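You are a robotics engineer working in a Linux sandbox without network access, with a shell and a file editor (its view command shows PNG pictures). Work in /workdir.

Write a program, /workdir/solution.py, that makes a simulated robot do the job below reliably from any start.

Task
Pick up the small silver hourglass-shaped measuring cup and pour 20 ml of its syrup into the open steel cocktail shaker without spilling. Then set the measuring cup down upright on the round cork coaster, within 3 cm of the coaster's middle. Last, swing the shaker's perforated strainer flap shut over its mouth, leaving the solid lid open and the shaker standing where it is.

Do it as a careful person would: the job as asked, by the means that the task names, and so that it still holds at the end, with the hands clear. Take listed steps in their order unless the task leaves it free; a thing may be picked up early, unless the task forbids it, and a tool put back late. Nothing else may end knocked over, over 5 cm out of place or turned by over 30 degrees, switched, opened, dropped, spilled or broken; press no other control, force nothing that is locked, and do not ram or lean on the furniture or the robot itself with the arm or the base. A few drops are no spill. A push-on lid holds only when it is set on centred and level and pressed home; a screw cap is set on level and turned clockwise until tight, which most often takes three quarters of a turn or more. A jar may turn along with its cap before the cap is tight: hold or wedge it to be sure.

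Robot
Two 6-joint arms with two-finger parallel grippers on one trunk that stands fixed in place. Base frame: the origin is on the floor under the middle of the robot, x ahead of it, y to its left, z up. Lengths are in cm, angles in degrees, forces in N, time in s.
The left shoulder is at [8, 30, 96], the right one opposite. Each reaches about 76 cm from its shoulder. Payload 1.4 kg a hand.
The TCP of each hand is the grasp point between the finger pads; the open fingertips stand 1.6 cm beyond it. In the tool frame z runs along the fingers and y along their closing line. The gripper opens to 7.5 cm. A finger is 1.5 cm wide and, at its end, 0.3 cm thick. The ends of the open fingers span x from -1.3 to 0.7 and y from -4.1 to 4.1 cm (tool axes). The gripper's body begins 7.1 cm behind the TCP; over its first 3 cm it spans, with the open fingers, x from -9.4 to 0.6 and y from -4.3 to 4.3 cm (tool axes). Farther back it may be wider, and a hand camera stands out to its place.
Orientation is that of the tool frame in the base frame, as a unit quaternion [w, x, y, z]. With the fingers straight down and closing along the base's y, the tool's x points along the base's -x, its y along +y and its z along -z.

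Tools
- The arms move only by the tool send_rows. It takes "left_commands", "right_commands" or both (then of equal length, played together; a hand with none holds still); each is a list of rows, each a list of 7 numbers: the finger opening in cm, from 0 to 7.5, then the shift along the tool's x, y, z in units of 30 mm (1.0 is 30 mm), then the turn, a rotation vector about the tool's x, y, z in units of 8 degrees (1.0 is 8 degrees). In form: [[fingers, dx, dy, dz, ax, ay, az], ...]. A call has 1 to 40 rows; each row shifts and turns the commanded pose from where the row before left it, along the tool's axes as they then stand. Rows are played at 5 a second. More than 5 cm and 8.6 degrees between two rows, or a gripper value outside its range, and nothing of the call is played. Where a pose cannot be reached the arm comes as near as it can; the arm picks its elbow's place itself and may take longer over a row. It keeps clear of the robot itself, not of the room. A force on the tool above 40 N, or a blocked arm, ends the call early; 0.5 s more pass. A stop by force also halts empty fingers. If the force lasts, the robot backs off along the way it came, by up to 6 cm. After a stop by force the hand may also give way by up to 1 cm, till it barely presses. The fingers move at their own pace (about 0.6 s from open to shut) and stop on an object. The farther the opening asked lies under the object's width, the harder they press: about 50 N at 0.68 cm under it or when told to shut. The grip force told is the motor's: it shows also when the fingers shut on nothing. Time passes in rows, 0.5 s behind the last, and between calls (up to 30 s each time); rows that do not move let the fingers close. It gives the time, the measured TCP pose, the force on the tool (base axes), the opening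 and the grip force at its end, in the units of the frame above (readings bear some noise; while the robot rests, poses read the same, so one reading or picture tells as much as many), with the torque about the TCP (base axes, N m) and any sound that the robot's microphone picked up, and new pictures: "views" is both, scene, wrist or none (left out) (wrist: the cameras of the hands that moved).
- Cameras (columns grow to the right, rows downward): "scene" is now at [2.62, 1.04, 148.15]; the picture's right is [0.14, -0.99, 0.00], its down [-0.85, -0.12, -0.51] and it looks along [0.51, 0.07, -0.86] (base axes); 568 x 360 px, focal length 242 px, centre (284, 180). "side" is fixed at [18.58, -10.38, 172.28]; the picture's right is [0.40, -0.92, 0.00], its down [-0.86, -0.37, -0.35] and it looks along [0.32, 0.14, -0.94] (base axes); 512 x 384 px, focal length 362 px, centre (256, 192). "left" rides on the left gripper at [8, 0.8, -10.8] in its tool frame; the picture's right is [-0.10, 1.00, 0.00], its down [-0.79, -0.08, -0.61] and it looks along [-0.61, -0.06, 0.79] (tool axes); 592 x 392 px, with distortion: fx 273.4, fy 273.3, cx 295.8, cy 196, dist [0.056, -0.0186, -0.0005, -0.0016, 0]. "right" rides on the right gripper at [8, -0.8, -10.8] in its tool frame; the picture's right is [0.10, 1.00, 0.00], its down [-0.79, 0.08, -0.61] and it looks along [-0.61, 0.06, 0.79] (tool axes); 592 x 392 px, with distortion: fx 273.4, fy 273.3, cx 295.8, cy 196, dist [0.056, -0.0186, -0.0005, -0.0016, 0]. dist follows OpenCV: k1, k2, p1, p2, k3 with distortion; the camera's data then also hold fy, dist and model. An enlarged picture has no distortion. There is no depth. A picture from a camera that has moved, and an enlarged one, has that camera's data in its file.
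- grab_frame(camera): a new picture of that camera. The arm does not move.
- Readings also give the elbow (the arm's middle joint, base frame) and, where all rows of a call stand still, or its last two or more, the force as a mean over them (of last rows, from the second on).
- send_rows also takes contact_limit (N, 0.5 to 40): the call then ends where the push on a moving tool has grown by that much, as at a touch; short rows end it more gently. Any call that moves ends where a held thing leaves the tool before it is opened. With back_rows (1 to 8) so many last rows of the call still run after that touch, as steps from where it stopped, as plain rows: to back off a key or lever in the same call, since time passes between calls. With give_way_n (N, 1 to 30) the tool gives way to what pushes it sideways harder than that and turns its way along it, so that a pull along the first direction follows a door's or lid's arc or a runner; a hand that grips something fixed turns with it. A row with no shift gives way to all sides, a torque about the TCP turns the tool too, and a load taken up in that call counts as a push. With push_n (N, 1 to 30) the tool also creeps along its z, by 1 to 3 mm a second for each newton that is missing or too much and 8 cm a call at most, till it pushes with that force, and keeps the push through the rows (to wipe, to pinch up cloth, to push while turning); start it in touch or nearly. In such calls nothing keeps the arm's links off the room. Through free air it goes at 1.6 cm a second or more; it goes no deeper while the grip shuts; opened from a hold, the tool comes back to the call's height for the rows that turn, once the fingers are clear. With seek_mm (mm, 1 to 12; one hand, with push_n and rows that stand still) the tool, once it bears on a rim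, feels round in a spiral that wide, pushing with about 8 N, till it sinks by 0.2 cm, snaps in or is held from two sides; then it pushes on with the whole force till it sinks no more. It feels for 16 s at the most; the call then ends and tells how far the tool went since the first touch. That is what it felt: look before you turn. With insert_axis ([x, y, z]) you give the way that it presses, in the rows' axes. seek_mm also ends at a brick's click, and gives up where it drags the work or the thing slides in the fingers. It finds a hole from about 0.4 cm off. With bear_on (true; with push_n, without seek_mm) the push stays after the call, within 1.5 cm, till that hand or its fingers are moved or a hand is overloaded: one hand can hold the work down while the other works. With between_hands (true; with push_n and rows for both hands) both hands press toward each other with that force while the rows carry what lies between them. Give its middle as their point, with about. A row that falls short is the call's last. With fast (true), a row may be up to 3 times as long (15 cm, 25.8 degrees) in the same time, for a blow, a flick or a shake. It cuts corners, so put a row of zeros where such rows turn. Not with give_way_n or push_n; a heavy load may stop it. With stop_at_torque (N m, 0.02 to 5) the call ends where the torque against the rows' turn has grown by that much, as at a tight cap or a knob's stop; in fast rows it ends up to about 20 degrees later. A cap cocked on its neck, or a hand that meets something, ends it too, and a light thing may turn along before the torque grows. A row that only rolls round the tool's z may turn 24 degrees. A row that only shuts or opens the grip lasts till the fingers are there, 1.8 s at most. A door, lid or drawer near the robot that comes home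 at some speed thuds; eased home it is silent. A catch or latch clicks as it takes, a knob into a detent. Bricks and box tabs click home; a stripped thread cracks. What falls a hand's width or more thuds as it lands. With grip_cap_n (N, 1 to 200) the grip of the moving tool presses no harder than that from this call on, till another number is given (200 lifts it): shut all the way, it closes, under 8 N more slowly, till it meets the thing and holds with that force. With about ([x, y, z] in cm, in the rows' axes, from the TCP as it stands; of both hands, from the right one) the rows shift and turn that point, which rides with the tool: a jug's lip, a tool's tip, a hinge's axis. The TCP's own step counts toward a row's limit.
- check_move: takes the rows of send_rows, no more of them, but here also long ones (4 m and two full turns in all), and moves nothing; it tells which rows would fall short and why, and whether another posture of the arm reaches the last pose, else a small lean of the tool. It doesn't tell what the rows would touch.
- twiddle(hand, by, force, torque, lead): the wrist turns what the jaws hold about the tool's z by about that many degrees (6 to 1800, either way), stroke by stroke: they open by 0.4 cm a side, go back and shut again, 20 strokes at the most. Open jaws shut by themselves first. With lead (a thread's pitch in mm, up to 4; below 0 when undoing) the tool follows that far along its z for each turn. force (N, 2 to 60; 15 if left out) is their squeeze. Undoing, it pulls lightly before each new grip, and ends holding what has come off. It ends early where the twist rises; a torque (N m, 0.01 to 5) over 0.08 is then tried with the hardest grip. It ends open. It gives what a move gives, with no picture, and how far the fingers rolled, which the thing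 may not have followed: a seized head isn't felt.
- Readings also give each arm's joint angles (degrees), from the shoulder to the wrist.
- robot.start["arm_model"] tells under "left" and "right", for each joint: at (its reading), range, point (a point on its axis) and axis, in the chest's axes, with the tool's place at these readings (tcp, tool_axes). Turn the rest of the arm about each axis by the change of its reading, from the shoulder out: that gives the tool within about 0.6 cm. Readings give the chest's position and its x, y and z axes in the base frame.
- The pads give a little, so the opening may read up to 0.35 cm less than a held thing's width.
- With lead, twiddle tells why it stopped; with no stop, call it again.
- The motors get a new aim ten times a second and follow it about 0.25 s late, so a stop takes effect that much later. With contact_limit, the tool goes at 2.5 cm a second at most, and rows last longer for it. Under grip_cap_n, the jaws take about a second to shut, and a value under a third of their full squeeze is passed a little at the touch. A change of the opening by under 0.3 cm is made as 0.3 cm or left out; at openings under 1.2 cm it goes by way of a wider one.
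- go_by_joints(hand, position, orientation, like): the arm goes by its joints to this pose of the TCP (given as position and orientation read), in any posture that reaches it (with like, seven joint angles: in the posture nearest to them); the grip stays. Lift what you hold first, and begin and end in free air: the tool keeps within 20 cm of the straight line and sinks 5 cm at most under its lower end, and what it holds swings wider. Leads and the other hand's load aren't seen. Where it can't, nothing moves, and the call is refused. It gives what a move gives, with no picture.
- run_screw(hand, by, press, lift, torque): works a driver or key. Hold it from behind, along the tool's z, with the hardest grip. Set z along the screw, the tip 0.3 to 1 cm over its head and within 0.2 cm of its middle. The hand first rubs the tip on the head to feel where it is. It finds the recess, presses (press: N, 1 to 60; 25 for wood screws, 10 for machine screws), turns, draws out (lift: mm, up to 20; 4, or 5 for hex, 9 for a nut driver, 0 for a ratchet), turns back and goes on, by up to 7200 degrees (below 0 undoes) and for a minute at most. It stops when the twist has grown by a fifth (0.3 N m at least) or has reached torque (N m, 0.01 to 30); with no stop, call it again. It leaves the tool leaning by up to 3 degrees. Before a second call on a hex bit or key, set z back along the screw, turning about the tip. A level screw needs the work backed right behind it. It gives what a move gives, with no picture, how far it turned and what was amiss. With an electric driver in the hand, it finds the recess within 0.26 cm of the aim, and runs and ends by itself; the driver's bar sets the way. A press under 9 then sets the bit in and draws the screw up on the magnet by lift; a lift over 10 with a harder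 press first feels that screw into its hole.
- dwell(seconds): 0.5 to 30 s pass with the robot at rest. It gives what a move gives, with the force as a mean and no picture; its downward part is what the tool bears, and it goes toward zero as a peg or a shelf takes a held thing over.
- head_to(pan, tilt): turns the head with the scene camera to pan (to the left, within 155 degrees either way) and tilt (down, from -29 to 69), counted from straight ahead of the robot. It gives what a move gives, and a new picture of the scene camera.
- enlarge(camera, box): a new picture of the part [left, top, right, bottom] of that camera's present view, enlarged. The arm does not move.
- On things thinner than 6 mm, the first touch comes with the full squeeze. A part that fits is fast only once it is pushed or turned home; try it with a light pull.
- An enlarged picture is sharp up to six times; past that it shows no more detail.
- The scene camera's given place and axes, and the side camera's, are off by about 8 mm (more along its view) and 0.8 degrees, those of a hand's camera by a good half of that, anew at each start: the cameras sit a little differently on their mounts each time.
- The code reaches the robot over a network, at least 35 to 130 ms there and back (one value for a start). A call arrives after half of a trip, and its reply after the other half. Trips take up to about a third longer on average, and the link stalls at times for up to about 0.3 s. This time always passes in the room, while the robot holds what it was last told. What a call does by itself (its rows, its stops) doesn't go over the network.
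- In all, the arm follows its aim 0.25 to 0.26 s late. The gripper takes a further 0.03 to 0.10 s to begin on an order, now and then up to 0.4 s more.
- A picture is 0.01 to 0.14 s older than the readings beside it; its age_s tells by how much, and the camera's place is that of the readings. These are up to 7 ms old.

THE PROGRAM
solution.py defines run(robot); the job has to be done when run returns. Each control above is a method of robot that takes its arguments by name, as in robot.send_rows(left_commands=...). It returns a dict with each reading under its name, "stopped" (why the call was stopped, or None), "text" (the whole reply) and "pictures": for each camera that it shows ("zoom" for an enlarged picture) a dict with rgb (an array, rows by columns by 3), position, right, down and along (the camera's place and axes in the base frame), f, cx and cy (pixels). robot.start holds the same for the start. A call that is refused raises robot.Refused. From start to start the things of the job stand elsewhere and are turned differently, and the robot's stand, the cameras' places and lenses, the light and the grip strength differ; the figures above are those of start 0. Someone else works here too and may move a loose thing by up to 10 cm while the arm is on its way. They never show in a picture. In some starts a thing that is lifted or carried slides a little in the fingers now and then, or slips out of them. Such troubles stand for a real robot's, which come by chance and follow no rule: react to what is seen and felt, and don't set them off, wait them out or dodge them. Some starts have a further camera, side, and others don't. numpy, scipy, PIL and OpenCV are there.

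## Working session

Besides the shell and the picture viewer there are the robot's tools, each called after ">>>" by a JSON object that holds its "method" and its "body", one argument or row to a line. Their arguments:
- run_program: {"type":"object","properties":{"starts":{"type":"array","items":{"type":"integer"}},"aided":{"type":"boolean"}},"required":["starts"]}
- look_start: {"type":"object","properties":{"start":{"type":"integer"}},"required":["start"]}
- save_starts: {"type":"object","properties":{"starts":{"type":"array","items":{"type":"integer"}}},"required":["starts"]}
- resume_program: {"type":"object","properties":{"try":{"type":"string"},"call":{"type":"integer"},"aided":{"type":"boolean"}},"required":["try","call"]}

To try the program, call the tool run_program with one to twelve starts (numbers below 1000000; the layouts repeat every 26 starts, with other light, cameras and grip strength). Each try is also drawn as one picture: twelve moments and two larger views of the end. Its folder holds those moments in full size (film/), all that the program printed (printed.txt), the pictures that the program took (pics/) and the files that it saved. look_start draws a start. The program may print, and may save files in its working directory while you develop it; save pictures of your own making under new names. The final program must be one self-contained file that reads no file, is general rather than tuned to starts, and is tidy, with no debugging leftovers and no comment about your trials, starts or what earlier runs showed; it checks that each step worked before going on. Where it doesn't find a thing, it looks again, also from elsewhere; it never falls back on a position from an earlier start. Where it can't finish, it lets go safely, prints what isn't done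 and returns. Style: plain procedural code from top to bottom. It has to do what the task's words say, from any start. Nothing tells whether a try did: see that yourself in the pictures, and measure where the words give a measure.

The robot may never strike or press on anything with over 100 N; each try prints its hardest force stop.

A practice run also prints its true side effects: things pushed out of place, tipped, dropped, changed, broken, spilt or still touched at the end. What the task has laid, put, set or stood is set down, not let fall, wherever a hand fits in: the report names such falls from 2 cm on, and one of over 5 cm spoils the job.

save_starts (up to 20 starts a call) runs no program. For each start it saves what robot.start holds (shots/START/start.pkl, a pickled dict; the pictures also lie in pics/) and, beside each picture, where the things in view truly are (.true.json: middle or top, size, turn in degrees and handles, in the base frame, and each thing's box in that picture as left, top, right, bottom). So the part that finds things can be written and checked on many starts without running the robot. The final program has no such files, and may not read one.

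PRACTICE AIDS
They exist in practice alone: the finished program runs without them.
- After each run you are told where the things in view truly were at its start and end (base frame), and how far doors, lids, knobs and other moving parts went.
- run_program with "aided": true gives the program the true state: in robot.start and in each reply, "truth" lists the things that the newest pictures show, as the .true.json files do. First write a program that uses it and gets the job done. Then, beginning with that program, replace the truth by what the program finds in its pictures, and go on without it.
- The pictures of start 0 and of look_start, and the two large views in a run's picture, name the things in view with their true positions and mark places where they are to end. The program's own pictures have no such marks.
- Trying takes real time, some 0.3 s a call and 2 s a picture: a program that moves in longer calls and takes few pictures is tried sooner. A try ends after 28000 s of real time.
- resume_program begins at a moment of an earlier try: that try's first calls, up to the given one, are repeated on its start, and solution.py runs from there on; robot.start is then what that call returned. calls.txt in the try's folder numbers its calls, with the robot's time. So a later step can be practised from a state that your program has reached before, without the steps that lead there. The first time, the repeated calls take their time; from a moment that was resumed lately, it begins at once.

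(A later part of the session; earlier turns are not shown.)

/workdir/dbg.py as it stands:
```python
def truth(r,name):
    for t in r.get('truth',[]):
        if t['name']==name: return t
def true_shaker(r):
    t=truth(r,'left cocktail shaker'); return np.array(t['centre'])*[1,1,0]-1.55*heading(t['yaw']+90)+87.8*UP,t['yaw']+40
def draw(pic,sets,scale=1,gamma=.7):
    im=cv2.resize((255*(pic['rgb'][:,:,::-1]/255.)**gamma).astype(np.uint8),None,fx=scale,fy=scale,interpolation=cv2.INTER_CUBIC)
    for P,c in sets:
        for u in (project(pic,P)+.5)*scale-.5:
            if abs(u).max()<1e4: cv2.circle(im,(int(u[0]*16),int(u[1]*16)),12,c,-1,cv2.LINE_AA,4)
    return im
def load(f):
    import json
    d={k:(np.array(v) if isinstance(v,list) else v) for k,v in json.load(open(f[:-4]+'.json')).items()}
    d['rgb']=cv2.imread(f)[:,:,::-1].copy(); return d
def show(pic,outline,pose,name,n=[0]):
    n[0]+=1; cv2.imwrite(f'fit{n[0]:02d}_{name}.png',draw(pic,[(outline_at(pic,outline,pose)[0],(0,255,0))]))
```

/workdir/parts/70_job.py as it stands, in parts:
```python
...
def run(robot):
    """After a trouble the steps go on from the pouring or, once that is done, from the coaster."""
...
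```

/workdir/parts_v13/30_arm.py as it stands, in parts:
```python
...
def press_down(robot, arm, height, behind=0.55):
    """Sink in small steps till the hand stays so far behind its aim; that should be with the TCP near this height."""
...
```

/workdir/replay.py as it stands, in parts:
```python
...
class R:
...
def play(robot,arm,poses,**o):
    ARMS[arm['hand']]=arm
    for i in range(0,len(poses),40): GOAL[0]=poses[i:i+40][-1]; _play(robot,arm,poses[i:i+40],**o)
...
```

>>> {"method": "run_program", "body": {
  "starts": [220273,948691,301864,945054,908110,220359,625701,466400,865787,441106,784101,183062]
}}

```text
start 220273: the program ran to its end; ended at 262 s after 225 calls; force stops 0; side effects: none; picture: runs/062_start220273/film.png
truly, at the start (base frame, cm): jigger middle [35.4, 13.3, 76.4], turned 33.0 degrees; left cocktail shaker middle [73.3, 1.4, 79.9], turned -121.0 degrees; coaster middle [51.7, -6.6, 72.3], turned 110.0 degrees; left cocktail shaker strainer middle [72.7, -2.6, 92.5], turned to 102.0 degrees (shut 0.0, open 104.0); shot glass middle [55.9, 22.3, 75.0], turned 45.0 degrees; glasswasher start button middle [47.4, -26.2, 64.1], slid to -0.0 (shut 0.0, open 0.2); glasswasher program dial middle [28.3, -8.4, 64.7], turned to 0.0 degrees (shut 0.0, open 240.0)
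truly, at the end (base frame, cm): jigger middle [52.4, -6.1, 77.0], turned 51.0 degrees; left cocktail shaker middle [73.3, 1.4, 79.9], turned -121.0 degrees; coaster middle [51.7, -6.6, 72.3], turned 110.0 degrees; left cocktail shaker strainer middle [71.8, 2.7, 87.5], turned to -0.0 degrees (shut 0.0, open 104.0); shot glass middle [55.9, 22.3, 75.0], turned 45.0 degrees; glasswasher start button middle [47.4, -26.2, 64.1], slid to -0.0 (shut 0.0, open 0.2); glasswasher program dial middle [28.3, -8.4, 64.7], turned to 0.0 degrees (shut 0.0, open 240.0)
truly, parts that move: left cocktail shaker strainer turns from 0 (shut) to 104 (open) degrees: 102 at the start, -0 to 102.2 on the way, -0 at the end; glasswasher start button slides from 0 (shut) to 2 (open) mm: -0 at the start, -0 to -0 on the way, -0 at the end; glasswasher program dial turns from 0 (shut) to 240 (open) degrees: 0 at the start, 0 to 0 on the way, 0 at the end; glasswasher door turns from 0 (shut) to 88 (open) degrees: -0 at the start, -0 to -0 on the way, -0 at the end; left cocktail shaker lid turns from 0 (shut) to 104 (open) degrees: 102.1 at the start, 102.1 to 103.2 on the way, 103.2 at the end; machine isolator switch turns from 0 (shut) to 90 (open) degrees: 90 at the start, 90 to 90 on the way, 90 at the end
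Poured 21.1 ml of 24.9 ml.
Done.

start 948691: the program ran to its end; ended at 337 s after 284 calls; force stops 0; side effects: none; picture: runs/062_start948691/film.png
truly, at the start (base frame, cm): jigger middle [36.1, -0.4, 76.4], turned -168.0 degrees; left cocktail shaker middle [58.5, 4.3, 79.9], turned -135.0 degrees; coaster middle [59.1, -15.3, 72.3], turned 88.0 degrees; left cocktail shaker strainer middle [56.9, 0.6, 92.5], turned to 102.0 degrees (shut 0.0, open 104.0); shot glass middle [51.9, 23.6, 75.0], turned 45.0 degrees; glasswasher start button middle [50.9, -22.6, 64.1], slid to -0.0 (shut 0.0, open 0.2); left cocktail shaker lid middle [63.1, 6.0, 91.9], turned to 102.1 degrees (shut 0.0, open 104.0); glasswasher program dial middle [31.9, -4.9, 64.7], turned to 0.0 degrees (shut 0.0, open 240.0)
truly, at the end (base frame, cm): jigger middle [60.1, -15.0, 77.0], turned -168.0 degrees; left cocktail shaker middle [58.5, 4.3, 79.9], turned -135.0 degrees; coaster middle [59.1, -15.3, 72.3], turned 88.0 degrees; left cocktail shaker strainer middle [57.4, 6.0, 87.5], turned to -0.0 degrees (shut 0.0, open 104.0); shot glass middle [51.9, 23.6, 75.0], turned 45.0 degrees; glasswasher start button middle [50.9, -22.6, 64.1], slid to -0.0 (shut 0.0, open 0.2); left cocktail shaker lid middle [63.2, 6.0, 91.8], turned to 103.0 degrees (shut 0.0, open 104.0); glasswasher program dial middle [31.9, -4.9, 64.7], turned to 0.0 degrees (shut 0.0, open 240.0); glasswasher power button middle [25.4, 2.8, 64.1], slid to -0.0 (shut 0.0, open 0.2)
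truly, parts that move: left cocktail shaker strainer turns from 0 (shut) to 104 (open) degrees: 102 at the start, -0 to 102.1 on the way, -0 at the end; glasswasher start button slides from 0 (shut) to 2 (open) mm: -0 at the start, -0 to -0 on the way, -0 at the end; left cocktail shaker lid turns from 0 (shut) to 104 (open) degrees: 102.1 at the start, 102.1 to 103 on the way, 103 at the end; glasswasher program dial turns from 0 (shut) to 240 (open) degrees: 0 at the start, 0 to 0 on the way, 0 at the end; glasswasher door turns from 0 (shut) to 88 (open) degrees: -0 at the start, -0 to -0 on the way, -0 at the end; glasswasher power button slides from 0 (shut) to 2 (open) mm: -0 at the start, -0 to -0 on the way, -0 at the end; machine isolator switch turns from 0 (shut) to 90 (open) degrees: 90 at the start, 90 to 90 on the way, 90 at the end
Poured 19.1 ml of 24.9 ml.
Done.

start 301864: the program ran to its end; ended at 340 s after 273 calls; force stops 0; side effects: none; picture: runs/062_start301864/film.png
truly, at the start (base frame, cm): jigger middle [46.3, 3.0, 76.4], turned -164.0 degrees; left cocktail shaker middle [65.3, 7.3, 79.9], turned -169.0 degrees; coaster middle [56.1, -9.6, 72.3], turned -107.0 degrees; left cocktail shaker strainer middle [61.9, 5.1, 92.5], turned to 102.0 degrees (shut 0.0, open 104.0); shot glass middle [50.6, 27.6, 75.0], turned 45.0 degrees; glasswasher start button middle [47.4, -26.2, 64.1], slid to -0.0 (shut 0.0, open 0.2); glasswasher program dial middle [28.3, -8.4, 64.7], turned to 0.0 degrees (shut 0.0, open 240.0); left cocktail shaker lid middle [70.0, 6.0, 91.9], turned to 102.1 degrees (shut 0.0, open 104.0)
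truly, at the end (base frame, cm): jigger middle [56.7, -9.1, 77.0], turned -180.0 degrees; left cocktail shaker middle [65.3, 7.3, 79.9], turned -169.0 degrees; coaster middle [56.2, -9.6, 72.3], turned -107.0 degrees; left cocktail shaker strainer middle [65.3, 9.3, 87.5], turned to -0.0 degrees (shut 0.0, open 104.0); shot glass middle [50.6, 27.6, 75.0], turned 45.0 degrees; glasswasher start button middle [47.4, -26.2, 64.1], slid to -0.0 (shut 0.0, open 0.2); glasswasher program dial middle [28.3, -8.4, 64.7], turned to 0.0 degrees (shut 0.0, open 240.0)
truly, parts that move: left cocktail shaker strainer turns from 0 (shut) to 104 (open) degrees: 102 at the start, -0 to 102.1 on the way, -0 at the end; glasswasher start button slides from 0 (shut) to 2 (open) mm: -0 at the start, -0 to -0 on the way, -0 at the end; glasswasher program dial turns from 0 (shut) to 240 (open) degrees: 0 at the start, 0 to 0 on the way, 0 at the end; left cocktail shaker lid turns from 0 (shut) to 104 (open) degrees: 102.1 at the start, 102.1 to 102.8 on the way, 102.8 at the end; glasswasher door turns from 0 (shut) to 88 (open) degrees: -0 at the start, -0 to -0 on the way, -0 at the end; machine isolator switch turns from 0 (shut) to 90 (open) degrees: 90 at the start, 90 to 90 on the way, 90 at the end
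Poured 19.6 ml of 25.1 ml.
Done.

start 945054: the program ran to its end; ended at 311 s after 237 calls; force stops 0; side effects: none; picture: runs/062_start945054/film.png
truly, at the start (base frame, cm): jigger middle [45.7, 26.5, 76.4], turned -86.0 degrees; left cocktail shaker middle [65.1, -9.2, 79.9], turned -102.0 degrees; coaster middle [37.0, -3.8, 72.3], turned 27.0 degrees; left cocktail shaker strainer middle [65.8, -13.2, 92.5], turned to 102.0 degrees (shut 0.0, open 104.0); glasswasher program dial middle [29.1, 19.0, 64.7], turned to 0.0 degrees (shut 0.0, open 240.0); glasswasher start button middle [30.0, -7.0, 64.1], slid to -0.0 (shut 0.0, open 0.2); shot glass middle [70.3, 14.1, 75.0], turned 0.0 degrees; bottle cooler door middle [34.9, -51.6, 49.8], turned to 0.0 degrees (shut 0.0, open 112.0); left cocktail shaker lid middle [68.1, -5.3, 91.9], turned to 102.1 degrees (shut 0.0, open 104.0)
truly, at the end (base frame, cm): jigger middle [37.6, -4.5, 77.0], turned -89.0 degrees; left cocktail shaker middle [65.1, -9.2, 79.9], turned -102.0 degrees; coaster middle [37.0, -3.8, 72.3], turned 27.0 degrees; left cocktail shaker strainer middle [63.2, -8.4, 87.5], turned to -0.0 degrees (shut 0.0, open 104.0); glasswasher power button middle [30.0, 29.0, 64.1], slid to -0.0 (shut 0.0, open 0.2); glasswasher program dial middle [29.1, 19.0, 64.7], turned to 0.0 degrees (shut 0.0, open 240.0); glasswasher start button middle [30.0, -7.0, 64.1], slid to -0.0 (shut 0.0, open 0.2)
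truly, parts that move: left cocktail shaker strainer turns from 0 (shut) to 104 (open) degrees: 102 at the start, -0 to 102.1 on the way, -0 at the end; glasswasher program dial turns from 0 (shut) to 240 (open) degrees: 0 at the start, 0 to 0 on the way, 0 at the end; glasswasher start button slides from 0 (shut) to 2 (open) mm: -0 at the start, -0 to -0 on the way, -0 at the end; bottle cooler door turns from 0 (shut) to 112 (open) degrees: 0 at the start, 0 to 0 on the way, 0 at the end; left cocktail shaker lid turns from 0 (shut) to 104 (open) degrees: 102.1 at the start, 102.1 to 102.8 on the way, 102.8 at the end; glasswasher power button slides from 0 (shut) to 2 (open) mm: -0 at the start, -0 to -0 on the way, -0 at the end; glasswasher door turns from 0 (shut) to 88 (open) degrees: -0 at the start, -0 to -0 on the way, -0 at the end; machine isolator switch turns from 0 (shut) to 90 (open) degrees: 90 at the start, 90 to 90 on the way, 90 at the end
Poured 20.5 ml of 25.4 ml.
Done.

start 908110: the program ran to its end; ended at 288 s after 243 calls; force stops 0; side effects: none; picture: runs/062_start908110/film.png
truly, at the start (base frame, cm): jigger middle [35.1, 5.2, 76.4], turned -62.0 degrees; left cocktail shaker middle [70.6, 6.9, 79.9], turned 1.0 degrees; coaster middle [56.3, -13.7, 72.3], turned 112.0 degrees; left cocktail shaker strainer middle [74.3, 8.5, 92.5], turned to 102.0 degrees (shut 0.0, open 104.0); glasswasher start button middle [50.9, -29.7, 64.1], slid to -0.0 (shut 0.0, open 0.2); shot glass middle [64.6, 29.3, 75.0], turned 45.0 degrees; glasswasher program dial middle [31.9, -12.0, 64.7], turned to 0.0 degrees (shut 0.0, open 240.0); left cocktail shaker lid middle [66.1, 8.9, 91.9], turned to 102.1 degrees (shut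 0.0, open 104.0)
truly, at the end (base frame, cm): jigger middle [56.8, -13.8, 77.0], turned -44.0 degrees; left cocktail shaker middle [70.6, 6.9, 79.9], turned 1.0 degrees; coaster middle [56.3, -13.7, 72.3], turned 112.0 degrees; left cocktail shaker strainer middle [70.2, 4.9, 87.5], turned to 0.4 degrees (shut 0.0, open 104.0); glasswasher start button middle [50.9, -29.7, 64.1], slid to -0.0 (shut 0.0, open 0.2); glasswasher program dial middle [31.9, -12.0, 64.7], turned to 0.0 degrees (shut 0.0, open 240.0); shot glass middle [64.6, 29.3, 75.0], turned 45.0 degrees; glasswasher power button middle [25.4, -4.3, 64.1], slid to -0.0 (shut 0.0, open 0.2); left cocktail shaker lid middle [66.0, 9.0, 91.8], turned to 104.0 degrees (shut 0.0, open 104.0)
truly, parts that move: left cocktail shaker strainer turns from 0 (shut) to 104 (open) degrees: 102 at the start, 0.4 to 102.1 on the way, 0.4 at the end; glasswasher start button slides from 0 (shut) to 2 (open) mm: -0 at the start, -0 to -0 on the way, -0 at the end; glasswasher program dial turns from 0 (shut) to 240 (open) degrees: 0 at the start, 0 to 0 on the way, 0 at the end; left cocktail shaker lid turns from 0 (shut) to 104 (open) degrees: 102.1 at the start, 102.1 to 104 on the way, 104 at the end; glasswasher door turns from 0 (shut) to 88 (open) degrees: -0 at the start, -0 to -0 on the way, -0 at the end; machine isolator switch turns from 0 (shut) to 90 (open) degrees: 90 at the start, 90 to 90 on the way, 90 at the end; glasswasher power button slides from 0 (shut) to 2 (open) mm: -0 at the start, -0 to -0 on the way, -0 at the end
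Poured 20.7 ml of 24.8 ml.
Done.

start 220359: the program ran to its end; ended at 352 s after 296 calls; force stops 0; side effects: none; picture: runs/062_start220359/film.png
truly, at the start (base frame, cm): jigger middle [42.1, -4.7, 76.4], turned -66.0 degrees; left cocktail shaker middle [62.6, 8.1, 79.9], turned 163.0 degrees; coaster middle [62.7, -11.0, 72.3], turned -109.0 degrees; left cocktail shaker strainer middle [58.6, 7.7, 92.5], turned to 102.0 degrees (shut 0.0, open 104.0); shot glass middle [57.0, 21.2, 75.0], turned 45.0 degrees; glasswasher start button middle [47.4, -26.2, 64.1], slid to -0.0 (shut 0.0, open 0.2); glasswasher program dial middle [28.3, -8.4, 64.7], turned to 0.0 degrees (shut 0.0, open 240.0); left cocktail shaker lid middle [66.2, 4.8, 91.9], turned to 102.1 degrees (shut 0.0, open 104.0)
truly, at the end (base frame, cm): jigger middle [63.4, -10.8, 77.0], turned -71.0 degrees; left cocktail shaker middle [62.6, 8.1, 79.9], turned 163.0 degrees; coaster middle [62.7, -11.0, 72.3], turned -109.0 degrees; left cocktail shaker strainer middle [63.5, 9.8, 87.5], turned to -0.0 degrees (shut 0.0, open 104.0); shot glass middle [57.0, 21.2, 75.0], turned 45.0 degrees; glasswasher start button middle [47.4, -26.2, 64.1], slid to -0.0 (shut 0.0, open 0.2); glasswasher program dial middle [28.3, -8.4, 64.7], turned to 0.0 degrees (shut 0.0, open 240.0)
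truly, parts that move: left cocktail shaker strainer turns from 0 (shut) to 104 (open) degrees: 102 at the start, -0 to 102.1 on the way, -0 at the end; glasswasher start button slides from 0 (shut) to 2 (open) mm: -0 at the start, -0 to -0 on the way, -0 at the end; glasswasher program dial turns from 0 (shut) to 240 (open) degrees: 0 at the start, 0 to 0 on the way, 0 at the end; left cocktail shaker lid turns from 0 (shut) to 104 (open) degrees: 102.1 at the start, 102.1 to 103.2 on the way, 103.2 at the end; glasswasher door turns from 0 (shut) to 88 (open) degrees: -0 at the start, -0 to -0 on the way, -0 at the end; glasswasher power button slides from 0 (shut) to 2 (open) mm: -0 at the start, -0 to -0 on the way, -0 at the end; machine isolator switch turns from 0 (shut) to 90 (open) degrees: 90 at the start, 90 to 90 on the way, 90 at the end
Poured 19.3 ml of 25.2 ml.
Done.

start 625701: the program ran to its end; ended at 346 s after 285 calls; force stops 0; side effects: none; picture: runs/062_start625701/film.png
truly, at the start (base frame, cm): jigger middle [46.3, 1.6, 76.4], turned -121.0 degrees; left cocktail shaker middle [66.8, 9.8, 79.9], turned 42.0 degrees; coaster middle [67.3, -7.9, 72.3], turned -127.0 degrees; left cocktail shaker strainer middle [68.5, 13.4, 92.5], turned to 102.0 degrees (shut 0.0, open 104.0); shot glass middle [61.8, 26.4, 75.0], turned 45.0 degrees; glasswasher start button middle [50.9, -29.7, 64.1], slid to -0.0 (shut 0.0, open 0.2); glasswasher program dial middle [31.9, -12.0, 64.7], turned to 0.0 degrees (shut 0.0, open 240.0); left cocktail shaker lid middle [62.1, 8.4, 91.9], turned to 102.1 degrees (shut 0.0, open 104.0)
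truly, at the end (base frame, cm): jigger middle [68.1, -7.7, 77.0], turned -113.0 degrees; left cocktail shaker middle [66.8, 9.8, 79.9], turned 42.0 degrees; coaster middle [67.3, -7.9, 72.3], turned -127.0 degrees; left cocktail shaker strainer middle [67.8, 8.1, 87.5], turned to -0.0 degrees (shut 0.0, open 104.0); shot glass middle [61.8, 26.4, 75.0], turned 45.0 degrees; glasswasher start button middle [50.9, -29.7, 64.1], slid to -0.0 (shut 0.0, open 0.2); glasswasher program dial middle [31.9, -12.0, 64.7], turned to 0.0 degrees (shut 0.0, open 240.0); left cocktail shaker lid middle [62.0, 8.4, 91.8], turned to 102.9 degrees (shut 0.0, open 104.0)
truly, parts that move: left cocktail shaker strainer turns from 0 (shut) to 104 (open) degrees: 102 at the start, -0 to 102.1 on the way, -0 at the end; glasswasher start button slides from 0 (shut) to 2 (open) mm: -0 at the start, -0 to -0 on the way, -0 at the end; glasswasher program dial turns from 0 (shut) to 240 (open) degrees: 0 at the start, 0 to 0 on the way, 0 at the end; left cocktail shaker lid turns from 0 (shut) to 104 (open) degrees: 102.1 at the start, 102.1 to 102.9 on the way, 102.9 at the end; glasswasher door turns from 0 (shut) to 88 (open) degrees: -0 at the start, -0 to -0 on the way, -0 at the end; machine isolator switch turns from 0 (shut) to 90 (open) degrees: 90 at the start, 90 to 90 on the way, 90 at the end
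Poured 21.0 ml of 25.1 ml.
Done.

start 466400: the program ran to its end; ended at 348 s after 293 calls; force stops 0; side effects: none; picture: runs/062_start466400/film.png
truly, at the start (base frame, cm): jigger middle [40.5, 4.6, 76.4], turned 168.0 degrees; left cocktail shaker middle [56.2, 10.9, 79.9], turned -111.0 degrees; coaster middle [52.0, -15.8, 72.3], turned 77.0 degrees; left cocktail shaker strainer middle [56.2, 6.9, 92.5], turned to 102.0 degrees (shut 0.0, open 104.0); shot glass middle [51.0, 27.2, 75.0], turned 45.0 degrees; left cocktail shaker lid middle [59.7, 14.3, 91.9], turned to 102.1 degrees (shut 0.0, open 104.0); glasswasher start button middle [47.4, -26.2, 64.1], slid to -0.0 (shut 0.0, open 0.2); glasswasher program dial middle [28.3, -8.4, 64.7], turned to 0.0 degrees (shut 0.0, open 240.0)
truly, at the end (base frame, cm): jigger middle [52.9, -16.5, 77.0], turned 176.0 degrees; left cocktail shaker middle [56.2, 10.9, 79.9], turned -111.0 degrees; coaster middle [52.1, -15.9, 72.3], turned 77.0 degrees; left cocktail shaker strainer middle [54.5, 12.0, 87.5], turned to -0.0 degrees (shut 0.0, open 104.0); shot glass middle [51.0, 27.2, 75.0], turned 45.0 degrees; left cocktail shaker lid middle [59.8, 14.4, 91.8], turned to 103.2 degrees (shut 0.0, open 104.0); glasswasher start button middle [47.4, -26.2, 64.1], slid to -0.0 (shut 0.0, open 0.2); glasswasher program dial middle [28.3, -8.4, 64.7], turned to 0.0 degrees (shut 0.0, open 240.0)
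truly, parts that move: left cocktail shaker strainer turns from 0 (shut) to 104 (open) degrees: 102 at the start, -0 to 102.1 on the way, -0 at the end; left cocktail shaker lid turns from 0 (shut) to 104 (open) degrees: 102.1 at the start, 102.1 to 103.2 on the way, 103.2 at the end; glasswasher start button slides from 0 (shut) to 2 (open) mm: -0 at the start, -0 to -0 on the way, -0 at the end; glasswasher program dial turns from 0 (shut) to 240 (open) degrees: 0 at the start, 0 to 0 on the way, 0 at the end; glasswasher door turns from 0 (shut) to 88 (open) degrees: -0 at the start, -0 to -0 on the way, -0 at the end; machine isolator switch turns from 0 (shut) to 90 (open) degrees: 90 at the start, 90 to 90 on the way, 90 at the end
Poured 20.8 ml of 24.9 ml.
Done.

start 865787: the program ran to its end; ended at 419 s after 333 calls; force stops 0; side effects: spilled 3 ml or g; shaker left was pushed out of place; something was spilt; picture: runs/062_start865787/film.png
truly, at the start (base frame, cm): jigger middle [41.2, 11.0, 76.4], turned -128.0 degrees; left cocktail shaker middle [69.0, 3.0, 79.9], turned 19.0 degrees; coaster middle [42.1, -2.1, 72.3], turned 147.0 degrees; left cocktail shaker strainer middle [72.0, 5.7, 92.5], turned to 102.0 degrees (shut 0.0, open 104.0); shot glass middle [53.7, 25.4, 75.0], turned 45.0 degrees; glasswasher start button middle [50.9, -22.6, 64.1], slid to -0.0 (shut 0.0, open 0.2); glasswasher program dial middle [31.9, -4.9, 64.7], turned to 0.0 degrees (shut 0.0, open 240.0); left cocktail shaker lid middle [64.1, 3.5, 91.9], turned to 102.1 degrees (shut 0.0, open 104.0)
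truly, at the end (base frame, cm): jigger middle [42.8, -1.3, 77.0], turned -132.0 degrees; left cocktail shaker middle [64.5, 4.0, 79.9], turned -21.0 degrees; coaster middle [42.2, -2.1, 72.3], turned 147.0 degrees; left cocktail shaker strainer middle [63.4, 2.3, 87.5], turned to -0.0 degrees (shut 0.0, open 104.0); shot glass middle [53.7, 25.4, 75.0], turned 45.0 degrees; glasswasher start button middle [50.9, -22.6, 64.1], slid to -0.0 (shut 0.0, open 0.2); left cocktail shaker lid middle [61.0, 7.7, 91.8], turned to 104.0 degrees (shut 0.0, open 104.0); glasswasher program dial middle [31.9, -4.9, 64.7], turned to 0.0 degrees (shut 0.0, open 240.0)
truly, parts that move: left cocktail shaker strainer turns from 0 (shut) to 104 (open) degrees: 102 at the start, -0 to 102.3 on the way, -0 at the end; glasswasher start button slides from 0 (shut) to 2 (open) mm: -0 at the start, -0 to -0 on the way, -0 at the end; glasswasher program dial turns from 0 (shut) to 240 (open) degrees: 0 at the start, 0 to 0 on the way, 0 at the end; left cocktail shaker lid turns from 0 (shut) to 104 (open) degrees: 102.1 at the start, 102.1 to 104 on the way, 104 at the end; glasswasher door turns from 0 (shut) to 88 (open) degrees: -0 at the start, -0 to -0 on the way, -0 at the end; machine isolator switch turns from 0 (shut) to 90 (open) degrees: 90 at the start, 90 to 90 on the way, 90 at the end
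Poured 20.3 ml of 24.9 ml.
Trouble: the hand found nothing to bear on
Done.

start 441106: the program ran to its end; ended at 362 s after 292 calls; force stops 0; side effects: none; picture: runs/062_start441106/film.png
truly, at the start (base frame, cm): jigger middle [37.1, 3.9, 76.4], turned 82.0 degrees; left cocktail shaker middle [75.1, 13.4, 79.9], turned -2.0 degrees; coaster middle [64.1, 3.7, 72.3], turned 26.0 degrees; left cocktail shaker strainer middle [78.8, 14.8, 92.5], turned to 102.0 degrees (shut 0.0, open 104.0); shot glass middle [58.8, 30.5, 75.0], turned 45.0 degrees; glasswasher start button middle [50.9, -22.6, 64.1], slid to -0.0 (shut 0.0, open 0.2); left cocktail shaker lid middle [70.7, 15.7, 91.9], turned to 102.1 degrees (shut 0.0, open 104.0); glasswasher program dial middle [31.9, -4.9, 64.7], turned to 0.0 degrees (shut 0.0, open 240.0)
truly, at the end (base frame, cm): jigger middle [64.6, 3.2, 77.0], turned 83.0 degrees; left cocktail shaker middle [75.1, 13.4, 79.9], turned -3.0 degrees; coaster middle [64.1, 3.7, 72.3], turned 26.0 degrees; left cocktail shaker strainer middle [74.6, 11.5, 87.5], turned to -0.0 degrees (shut 0.0, open 104.0); shot glass middle [58.8, 30.5, 75.0], turned 45.0 degrees; glasswasher start button middle [50.9, -22.6, 64.1], slid to -0.0 (shut 0.0, open 0.2)
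truly, parts that move: left cocktail shaker strainer turns from 0 (shut) to 104 (open) degrees: 102 at the start, -0 to 102.1 on the way, -0 at the end; glasswasher start button slides from 0 (shut) to 2 (open) mm: -0 at the start, -0 to -0 on the way, -0 at the end; left cocktail shaker lid turns from 0 (shut) to 104 (open) degrees: 102.1 at the start, 102.1 to 104 on the way, 104 at the end; glasswasher program dial turns from 0 (shut) to 240 (open) degrees: 0 at the start, 0 to 0 on the way, 0 at the end; glasswasher door turns from 0 (shut) to 88 (open) degrees: -0 at the start, -0 to -0 on the way, -0 at the end; glasswasher power button slides from 0 (shut) to 2 (open) mm: -0 at the start, -0 to -0 on the way, -0 at the end; machine isolator switch turns from 0 (shut) to 90 (open) degrees: 90 at the start, 90 to 90 on the way, 90 at the end
Poured 21.4 ml of 24.7 ml.
Done.

start 784101: the program ran to its end; ended at 266 s after 210 calls; force stops 0; side effects: none; picture: runs/062_start784101/film.png
truly, at the start (base frame, cm): jigger middle [38.1, 12.4, 76.4], turned -77.0 degrees; left cocktail shaker middle [55.5, 14.3, 79.9], turned 65.0 degrees; coaster middle [58.5, -16.2, 72.3], turned 152.0 degrees; left cocktail shaker strainer middle [55.7, 18.3, 92.5], turned to 102.0 degrees (shut 0.0, open 104.0); left cocktail shaker lid middle [51.7, 11.1, 91.9], turned to 102.1 degrees (shut 0.0, open 104.0); shot glass middle [60.4, 24.9, 75.0], turned 45.0 degrees; glasswasher start button middle [50.9, -22.6, 64.1], slid to -0.0 (shut 0.0, open 0.2); glasswasher program dial middle [31.9, -4.9, 64.7], turned to 0.0 degrees (shut 0.0, open 240.0)
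truly, at the end (base frame, cm): jigger middle [59.2, -16.3, 77.0], turned 12.0 degrees; left cocktail shaker middle [55.5, 14.3, 79.9], turned 65.0 degrees; coaster middle [58.5, -16.2, 72.3], turned 152.0 degrees; left cocktail shaker strainer middle [57.1, 13.1, 87.5], turned to -0.0 degrees (shut 0.0, open 104.0); left cocktail shaker lid middle [51.7, 11.1, 91.9], turned to 102.8 degrees (shut 0.0, open 104.0); shot glass middle [60.4, 24.9, 75.0], turned 45.0 degrees; glasswasher start button middle [50.9, -22.6, 64.1], slid to -0.0 (shut 0.0, open 0.2); glasswasher program dial middle [31.9, -4.9, 64.7], turned to 0.0 degrees (shut 0.0, open 240.0)
truly, parts that move: left cocktail shaker strainer turns from 0 (shut) to 104 (open) degrees: 102 at the start, -0 to 102.1 on the way, -0 at the end; left cocktail shaker lid turns from 0 (shut) to 104 (open) degrees: 102.1 at the start, 102.1 to 102.8 on the way, 102.8 at the end; glasswasher start button slides from 0 (shut) to 2 (open) mm: -0 at the start, -0 to -0 on the way, -0 at the end; glasswasher program dial turns from 0 (shut) to 240 (open) degrees: 0 at the start, 0 to 0 on the way, 0 at the end; glasswasher door turns from 0 (shut) to 88 (open) degrees: -0 at the start, -0 to -0 on the way, -0 at the end; machine isolator switch turns from 0 (shut) to 90 (open) degrees: 90 at the start, 90 to 90 on the way, 90 at the end
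Poured 19.3 ml of 24.9 ml.
Done.

start 183062: the program ran to its end; ended at 332 s after 262 calls; force stops 0; side effects: none; picture: runs/062_start183062/film.png
truly, at the start (base frame, cm): jigger middle [40.2, 6.9, 76.4], turned 119.0 degrees; left cocktail shaker middle [52.0, 0.0, 79.9], turned -20.0 degrees; coaster middle [54.1, -15.5, 72.3], turned -34.0 degrees; left cocktail shaker strainer middle [56.0, 0.1, 92.5], turned to 102.0 degrees (shut 0.0, open 104.0); shot glass middle [51.0, 27.2, 75.0], turned 45.0 degrees; glasswasher start button middle [47.4, -26.2, 64.1], slid to -0.0 (shut 0.0, open 0.2); left cocktail shaker lid middle [48.5, 3.6, 91.9], turned to 102.1 degrees (shut 0.0, open 104.0); glasswasher program dial middle [28.3, -8.4, 64.7], turned to 0.0 degrees (shut 0.0, open 240.0)
truly, at the end (base frame, cm): jigger middle [54.1, -15.4, 77.0], turned -169.0 degrees; left cocktail shaker middle [51.5, 0.2, 79.9], turned -26.0 degrees; coaster middle [54.1, -15.5, 72.3], turned -34.0 degrees; left cocktail shaker strainer middle [50.3, -1.4, 87.5], turned to -0.0 degrees (shut 0.0, open 104.0); shot glass middle [51.0, 27.2, 75.0], turned 45.0 degrees; left cocktail shaker lid middle [48.4, 4.1, 91.8], turned to 104.0 degrees (shut 0.0, open 104.0); glasswasher start button middle [47.4, -26.2, 64.1], slid to -0.0 (shut 0.0, open 0.2); glasswasher program dial middle [28.3, -8.4, 64.7], turned to 0.0 degrees (shut 0.0, open 240.0)
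truly, parts that move: left cocktail shaker strainer turns from 0 (shut) to 104 (open) degrees: 102 at the start, -0 to 102.1 on the way, -0 at the end; glasswasher start button slides from 0 (shut) to 2 (open) mm: -0 at the start, -0 to -0 on the way, -0 at the end; left cocktail shaker lid turns from 0 (shut) to 104 (open) degrees: 102.1 at the start, 102.1 to 104 on the way, 104 at the end; glasswasher program dial turns from 0 (shut) to 240 (open) degrees: 0 at the start, 0 to 0 on the way, 0 at the end; glasswasher door turns from 0 (shut) to 88 (open) degrees: -0 at the start, -0 to -0 on the way, -0 at the end; machine isolator switch turns from 0 (shut) to 90 (open) degrees: 90 at the start, 90 to 90 on the way, 90 at the end
Trouble: the cup slides in the fingers
Poured 19.7 ml of 24.9 ml.
Done.
```

```bash
cd /workdir; tail -110 runs/062_start865787/calls.txt | awk '{printf "%s:%s:%s ", $1,$2,substr($4,1,4)}'; echo; ls runs/062_start865787 runs/062_start865787/film; ls runs/062_start865787/pics | grep json | tail -62 | xargs echo; cat parts/30_arm.py | sed -n 30,125p
```

```text
224:265.7:enla 225:265.9:enla 226:266.0:enla 227:273.2:send 228:274.4:send 229:275.6:send 230:275.6:enla 231:275.7:enla 232:276.2:enla 233:276.5:enla 234:283.1:send 235:284.5:send 236:285.4:send 237:287.2:send 238:288.8:send 239:289.7:send 240:290.9:send 241:292.0:send 242:293.0:send 243:294.5:send 244:295.5:send 245:297.0:send 246:298.4:send 247:299.6:send 248:300.7:send 249:301.7:send 250:304.0:send 251:305.0:send 252:305.9:send 253:306.9:send 254:307.9:send 255:309.4:send 256:310.4:send 257:311.3:send 258:312.3:send 259:313.2:send 260:315.0:send 261:316.1:send 262:317.3:send 263:318.2:send 264:320.4:send 265:321.6:send 266:322.7:send 267:323.9:send 268:324.8:send 269:326.4:send 270:327.6:send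 271:328.7:send 272:329.8:send 273:330.7:send 274:332.9:send 275:333.8:send 276:334.8:send 277:335.8:send 278:336.9:send 279:338.5:send 280:339.8:send 281:340.8:send 282:341.8:send 283:342.7:send 284:343.7:send 285:344.6:send 286:345.6:send 287:346.5:send 288:355.1:send 289:356.9:send 290:361.4:send 291:361.4:enla 292:361.5:enla 293:362.0:enla 294:362.3:enla 295:362.5:enla 296:362.6:enla 297:369.5:send 298:374.5:send 299:374.5:enla 300:374.6:enla 301:375.1:enla 302:375.4:enla 303:375.6:enla 304:375.7:enla 305:385.7:send 306:386.6:send 307:386.7:enla 308:386.8:enla 309:387.3:enla 310:390.4:send 311:391.5:send 312:393.3:send 313:394.7:send 314:395.6:send 315:397.4:send 316:398.9:send 317:400.3:send 318:401.2:send 319:402.6:send 320:403.5:send 321:404.5:send 322:405.4:send 323:406.4:send 324:407.4:send 325:408.3:send 326:409.2:send 327:410.2:send 328:413.4:send 329:418.6:send 330:418.7:enla 331:419.0:enla 332:419.1:enla 333:419.4:enla 
runs/062_start865787:
calls.txt
film
film.png
pics
printed.txt
solution.py

runs/062_start865787/film:
00_0s.png
01_22s.png
02_40s.png
03_65s.png
04_88s.png
05_125s.png
06_149s.png
07_191s.png
08_239s.png
09_298s.png
10_355s.png
11_419s.png
175_zoom.json 176_zoom.json 177_zoom.json 178_zoom.json 179_zoom.json 180_zoom.json 183_zoom.json 184_zoom.json 185_zoom.json 186_zoom.json 187_zoom.json 188_zoom.json 189_zoom.json 193_zoom.json 196_zoom.json 202_zoom.json 205_zoom.json 209_zoom.json 211_zoom.json 212_zoom.json 213_zoom.json 214_zoom.json 215_zoom.json 216_zoom.json 218_zoom.json 221_zoom.json 225_zoom.json 241_zoom.json 242_zoom.json 243_zoom.json 244_zoom.json 245_zoom.json 247_zoom.json 250_zoom.json 251_zoom.json 252_zoom.json 254_zoom.json 255_zoom.json 256_zoom.json 260_zoom.json 261_zoom.json 262_zoom.json 263_zoom.json 326_zoom.json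 327_zoom.json 328_zoom.json 329_zoom.json 330_zoom.json 331_zoom.json 335_zoom.json 336_zoom.json 337_zoom.json 338_zoom.json 339_zoom.json 340_zoom.json 343_zoom.json 344_zoom.json 345_zoom.json 368_zoom.json 369_zoom.json 370_zoom.json 371_zoom.json
    error = joint_motions(arm["hand"], reading) @ arm["joint_errors"]
    return reading[0] + error[:3], turn(error[3:]) @ reading[1]


def reading_for(arm, pose):
    """What the arm reads when its tool is truly at a pose."""
    reading = pose
    for _ in range(3):
        error = joint_motions(arm["hand"], reading) @ arm["joint_errors"]
        reading = pose[0] - error[:3], turn(-error[3:]) @ pose[1]
    return reading


def rows_along(start, poses, opening):
    rows = []
    for pose in poses:
        shift, twist = (pose[0] - start[0]) @ start[1], turn_between(start[1], pose[1])
        rows.append([float(v) for v in (opening, *(shift / 3), *(twist / 8))])
        start = pose
    return rows


def play(robot, arm, poses, **options):
    """Go through poses, one a row, and check that the arm got there."""
    hand = arm["hand"]
    for first in range(0, len(poses), 40):
        aim = poses[first:first + 40][-1]
        readings = [reading_for(arm, pose) for pose in poses[first:first + 40]]
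        rows = rows_along(reading_for(arm, arm["aim"]), readings, arm["opening"])
        reply = robot.send_rows(**{hand + "_commands": rows}, **options)
        arm.update(aim=aim, read=read_pose(reply, hand), width=reply[hand + "_gripper_width"], joints=reply[hand + "_joint angles"])
        arm.update(pose=true_pose(arm, arm["read"]), thud=arm["thud"] or "heard: thud" in reply["text"])
        LOG("rows", hand, len(rows), reply, arm)
        stop, miss = reply["stopped"] or "", np.linalg.norm(arm["pose"][0] - aim[0])
        if stop or "out of reach" in reply["text"]:
            arm.update(aim=arm["pose"], lead=ORIGIN, adrift=True)
        stuck_by_friction = "blocked;" in stop and miss < 2.5 and np.linalg.norm(reply[hand + "_contact_force"]) < 8
        if stop and not stuck_by_friction or miss > 4.5 or np.linalg.norm(turn_between(arm["pose"][1], aim[1])) > 9:
            raise Trouble(f"the {hand} arm didn't get through: {stop or 'it fell short'}")


def regain_aim(robot, arm):
    """After a stop or a pose out of reach, the arm's aim is known only roughly. In free air, set it anew."""
    hand, (position, axes) = arm["hand"], reading_for(arm, arm["aim"])
    x, y, z, w = Rotation.from_matrix(axes).as_quat().tolist()
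    arm["adrift"] = False
    robot.go_by_joints(hand=hand, position=position.tolist(), orientation=[w, x, y, z], like=arm["joints"])
    play(robot, arm, [arm["aim"]])


def move(robot, arm, waypoints, step=2.0, angle=6.0, rest=1):
    """Go on straight lines through waypoints, with a gentle start and stop. The aim leads as last trimmed."""
    poses = [arm["aim"]]
    for p, R in waypoints:
        poses += between(poses[-1], (p + arm["lead"][0], arm["lead"][1] @ R), step / 4, angle / 4)
    marks, last = [0], len(poses) - 1
    while marks[-1] < last:
        marks.append(marks[-1] + min(4, len(marks), (last - marks[-1] + 2) // 2, last - marks[-1]))
    play(robot, arm, [poses[k] for k in marks[1:]] + poses[-1:] * rest)


def trim(robot, arm, goal, within=0.25, angle=1.0):
    """Let the aim lead by as much as the soft joints leave the hand short of its goal."""
    for _ in range(4):
        miss, twist = goal[0] - arm["pose"][0], goal[1] @ turn_between(arm["pose"][1], goal[1])
        if np.linalg.norm(miss) < within and np.linalg.norm(twist) < angle:
            return
        lead = arm["lead"][0] + 0.8 * miss, turn_between(np.eye(3), arm["lead"][1]) + 0.8 * twist
        arm["lead"] = np.clip(lead[0], -1.8, 1.8), turn(np.clip(lead[1], -3, 3))
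        move(robot, arm, [goal])


def go_to(robot, arm, goal, step=1.2, **exactness):
    move(robot, arm, [goal], step)
    trim(robot, arm, goal, **exactness)


def press_down(robot, arm, height, behind=0.55):
    """Sink in small steps till the hand stays so far behind its aim; that should be with the TCP near this height."""
    heights = [arm["pose"][0][2]]
    while heights[-1] > height - 2.0:
        play(robot, arm, [shifted(arm["aim"], -0.3 * UP)] * 2)
        heights.append(arm["pose"][0][2])
        lag = heights[-1] - arm["aim"][0][2]
        if len(heights) > 3 and heights[-4] - heights[-1] < 0.3 and lag > max(behind, 1.5 * (heights[-1] > height + 0.7)):
            LOG("pressed", np.array(heights) - height)
            return play(robot, arm, [shifted(arm["aim"], 0.7 * lag * UP)] * 2)
    raise Trouble("the hand found nothing to bear on")


def set_fingers(robot, arm, opening, rows=4, **options):
    if opening != arm["opening"]:
        arm["opening"] = opening
        play(robot, arm, [arm["aim"]] * rows, **options)
```

View /workdir/runs/062_start865787/film.png

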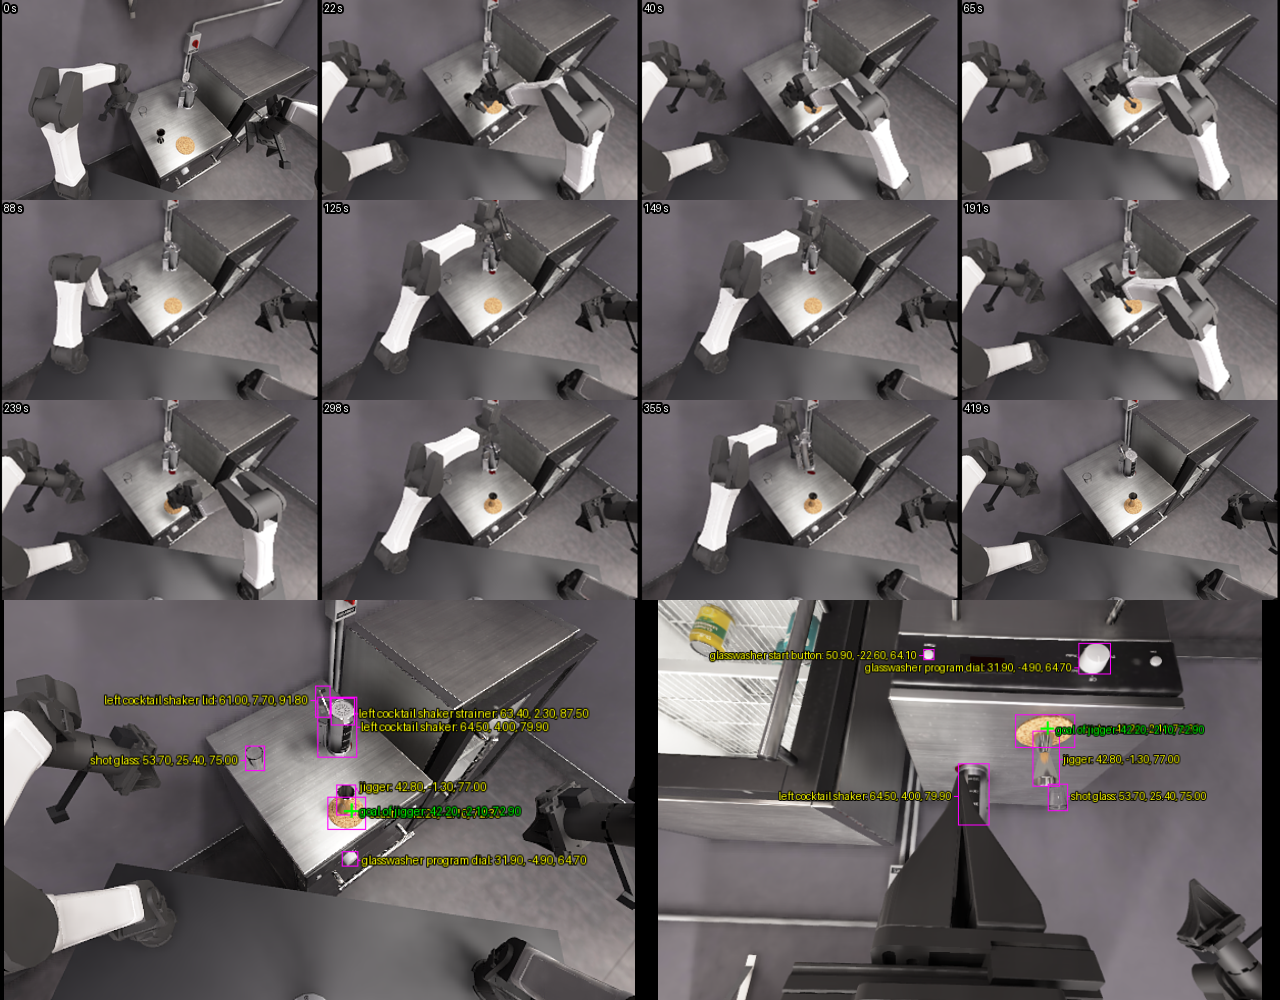

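>>> {"method": "save_starts", "body": {
  "starts": [865787]
}}

```text
shots/865787: start.pkl, pics/000_scene.true.json, pics/000_right.true.json, pics/000_left.true.json, pics/000_side.true.json
```

```bash
cd /workdir && export OMP_NUM_THREADS=1 && time python3 replay.py runs/062_start865787 865787 266 2>&1 | grep -v "grip\|cork\|pressed\|recorded pose\|-> True" | cut -c1-190 | head -70
```

```text
13 calibrate2 left [-0.52 -3.39  0.77] [0.2  2.23 0.87] 0.71 lean [ 3.39 -0.55] [-6.37 -0.91  0.77]
14 calibrate2 right [-2.25 -3.1   3.88] [0.16 0.65 0.08] 0.62 lean [ 3.02 -2.35] [-2.75  5.2   3.08]
22 content 24.93 {}
22 edge 0.97 [44.25 20.33 72.  ] -50
22 carry right 0.42 3 2.20 70 70
33 sight cup [-0.68 -0.95  0.34] 0.69 lean [ 0.93 -1.83] [40.8  11.42 72.34]
37 sight cup [ 0.13  0.28 -0.  ] 0.63 lean [ 1.12 -1.17] [40.93 11.71 72.34]
39 sight cup [-0.15 -0.26  0.01] 0.61 lean [ 2.03 -0.21] [40.78 11.45 72.35]
Trouble: the hand found nothing to bear on
55 TROUBLE the hand found nothing to bear on
Traceback (most recent call last):
  File "/workdir/replay.py", line 51, in <module>
    run(R())
    ~~~^^^^^
  File "<string>", line 1779, in run
  File "<string>", line 1748, in recover
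AttributeError: 'R' object has no attribute 'dwell'
real	0m11.567s
user	0m11.190s
sys	0m0.301s
```

```bash
cd /workdir && export OMP_NUM_THREADS=1 && python3 - <<'E'
s=open('replay.py').read()
s=s.replace("run(R())","""def press_down(robot,arm,height,behind=0):
    play(robot,arm,[(np.r_[arm['aim'][0][:2],height],arm['aim'][1])])
run(R())""")
open('replay.py','w').write(s)
E
time python3 replay.py runs/062_start865787 865787 266 2>&1 | grep -v "grip\|cork\|pressed\|recorded pose\|-> True" | cut -c1-230 | tail -n +9 | head -60
```

```text
78 waist left 0.61 -50
86 sight cup [ 0.22 -1.16 -0.39] 0.70 lean [-0.14  0.51] [44.21 18.62 71.95]
88 sight cup [ 0.33 -0.08  0.18] 0.61 lean [-0.77  0.7 ] [44.54 18.54 72.13]
91 sight cup [-0.    0.35  0.07] 0.59 lean [-0.78 -1.2 ] [44.54 18.89 72.21]
108 sight shaker [0.59 0.23 0.39] 0.62 lean [-2.68 -0.08] [70.24  0.9  88.4 ]
108 pour 0.33 [-14.37  80.     1.    18.    17.    16.    16.    15.    14.    13.  ]
116 sight shaker [ 0.11  0.35 -0.13] 0.21 lean [-1.17 -1.2 ] [70.35  1.25 88.27]
   -> False
117 sight shaker [ 0.09  0.33 -0.14] 0.21 lean [-1.01 -1.07] [70.32  1.23 88.26]
   -> False
117 holds [0.63 0.37 0.71 0.93 0.97 0.6 ]
117 tilt 18.00 18.00 [ 0. -0.  0.]
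125 sight shaker [ 0.45  0.09 -0.16] 0.40 lean [-1.11 -0.32] [70.68  0.99 88.24]
125 tilt 40 40.00 [ 0. -0.  0.]
132 sight shaker [ 0.49  0.13 -0.14] 0.52 lean [-0.98  0.03] [71.17  1.12 88.11]
132 tilt 61.54 61.54 [ 0. -0.  0.]
139 sight shaker [-0.38 -0.23  0.1 ] 0.46 lean [-0.85 -0.02] [70.79  0.89 88.21]
139 tilt 68.04 68.04 [ 0. -0.  0.]
139 tilt 69.54 69.54 [ 0. -0.  0.]
145 tilt 69.54 69.56
145 edge 1.84 [45.24 18.72 72.41] -50
180 content 4.61 {'full': np.float64(24.930576095572476), 'aim': np.float64(4.9305760955724764)}
Poured 20.3 ml of 24.9 ml.
180 carry right 1.07 6 2.20 50 50
189 sight cup [-1.89  0.81  0.11] 0.60 lean [ 1.01 -1.92] [45.26 19.35 72.52]
193 sight cup [0.02 0.08 0.03] 0.64 lean [ 0.82 -2.14] [45.29 19.43 72.55]
196 sight cup [-0.06 -0.    0.03] 0.63 lean [ 2.28 -1.01] [45.22 19.43 72.58]
247 opening 101.00 0.48 lean [-0.33 -0.03] [69.64  1.76 87.48]
256 sight shaker [ 0.91 -1.    0.21] 0.62 lean [-0.54 -1.2 ] [70.3   0.77 87.88]
256 push left 4.09 0.00 [0.81 0.81 0.9  0.71 0.21 0.42 0.3  0.3  0.37 0.39 0.41 0.37 0.37] ['7325', '7325', '8325', '9325', 'a315', 'a225', 'a225', 'a225', 'a225', '9235', '9235']
262 sight shaker [-0.01  0.11 -0.05] 0.22 lean [-1.49  0.31] [70.3   0.89 87.84]
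   -> False
263 sight shaker [-0.14  0.08  0.02] 0.21 lean [-1.51  1.08] [70.16  0.85 87.9 ]
   -> False
real	0m51.668s
user	0m51.298s
sys	0m0.283s
```

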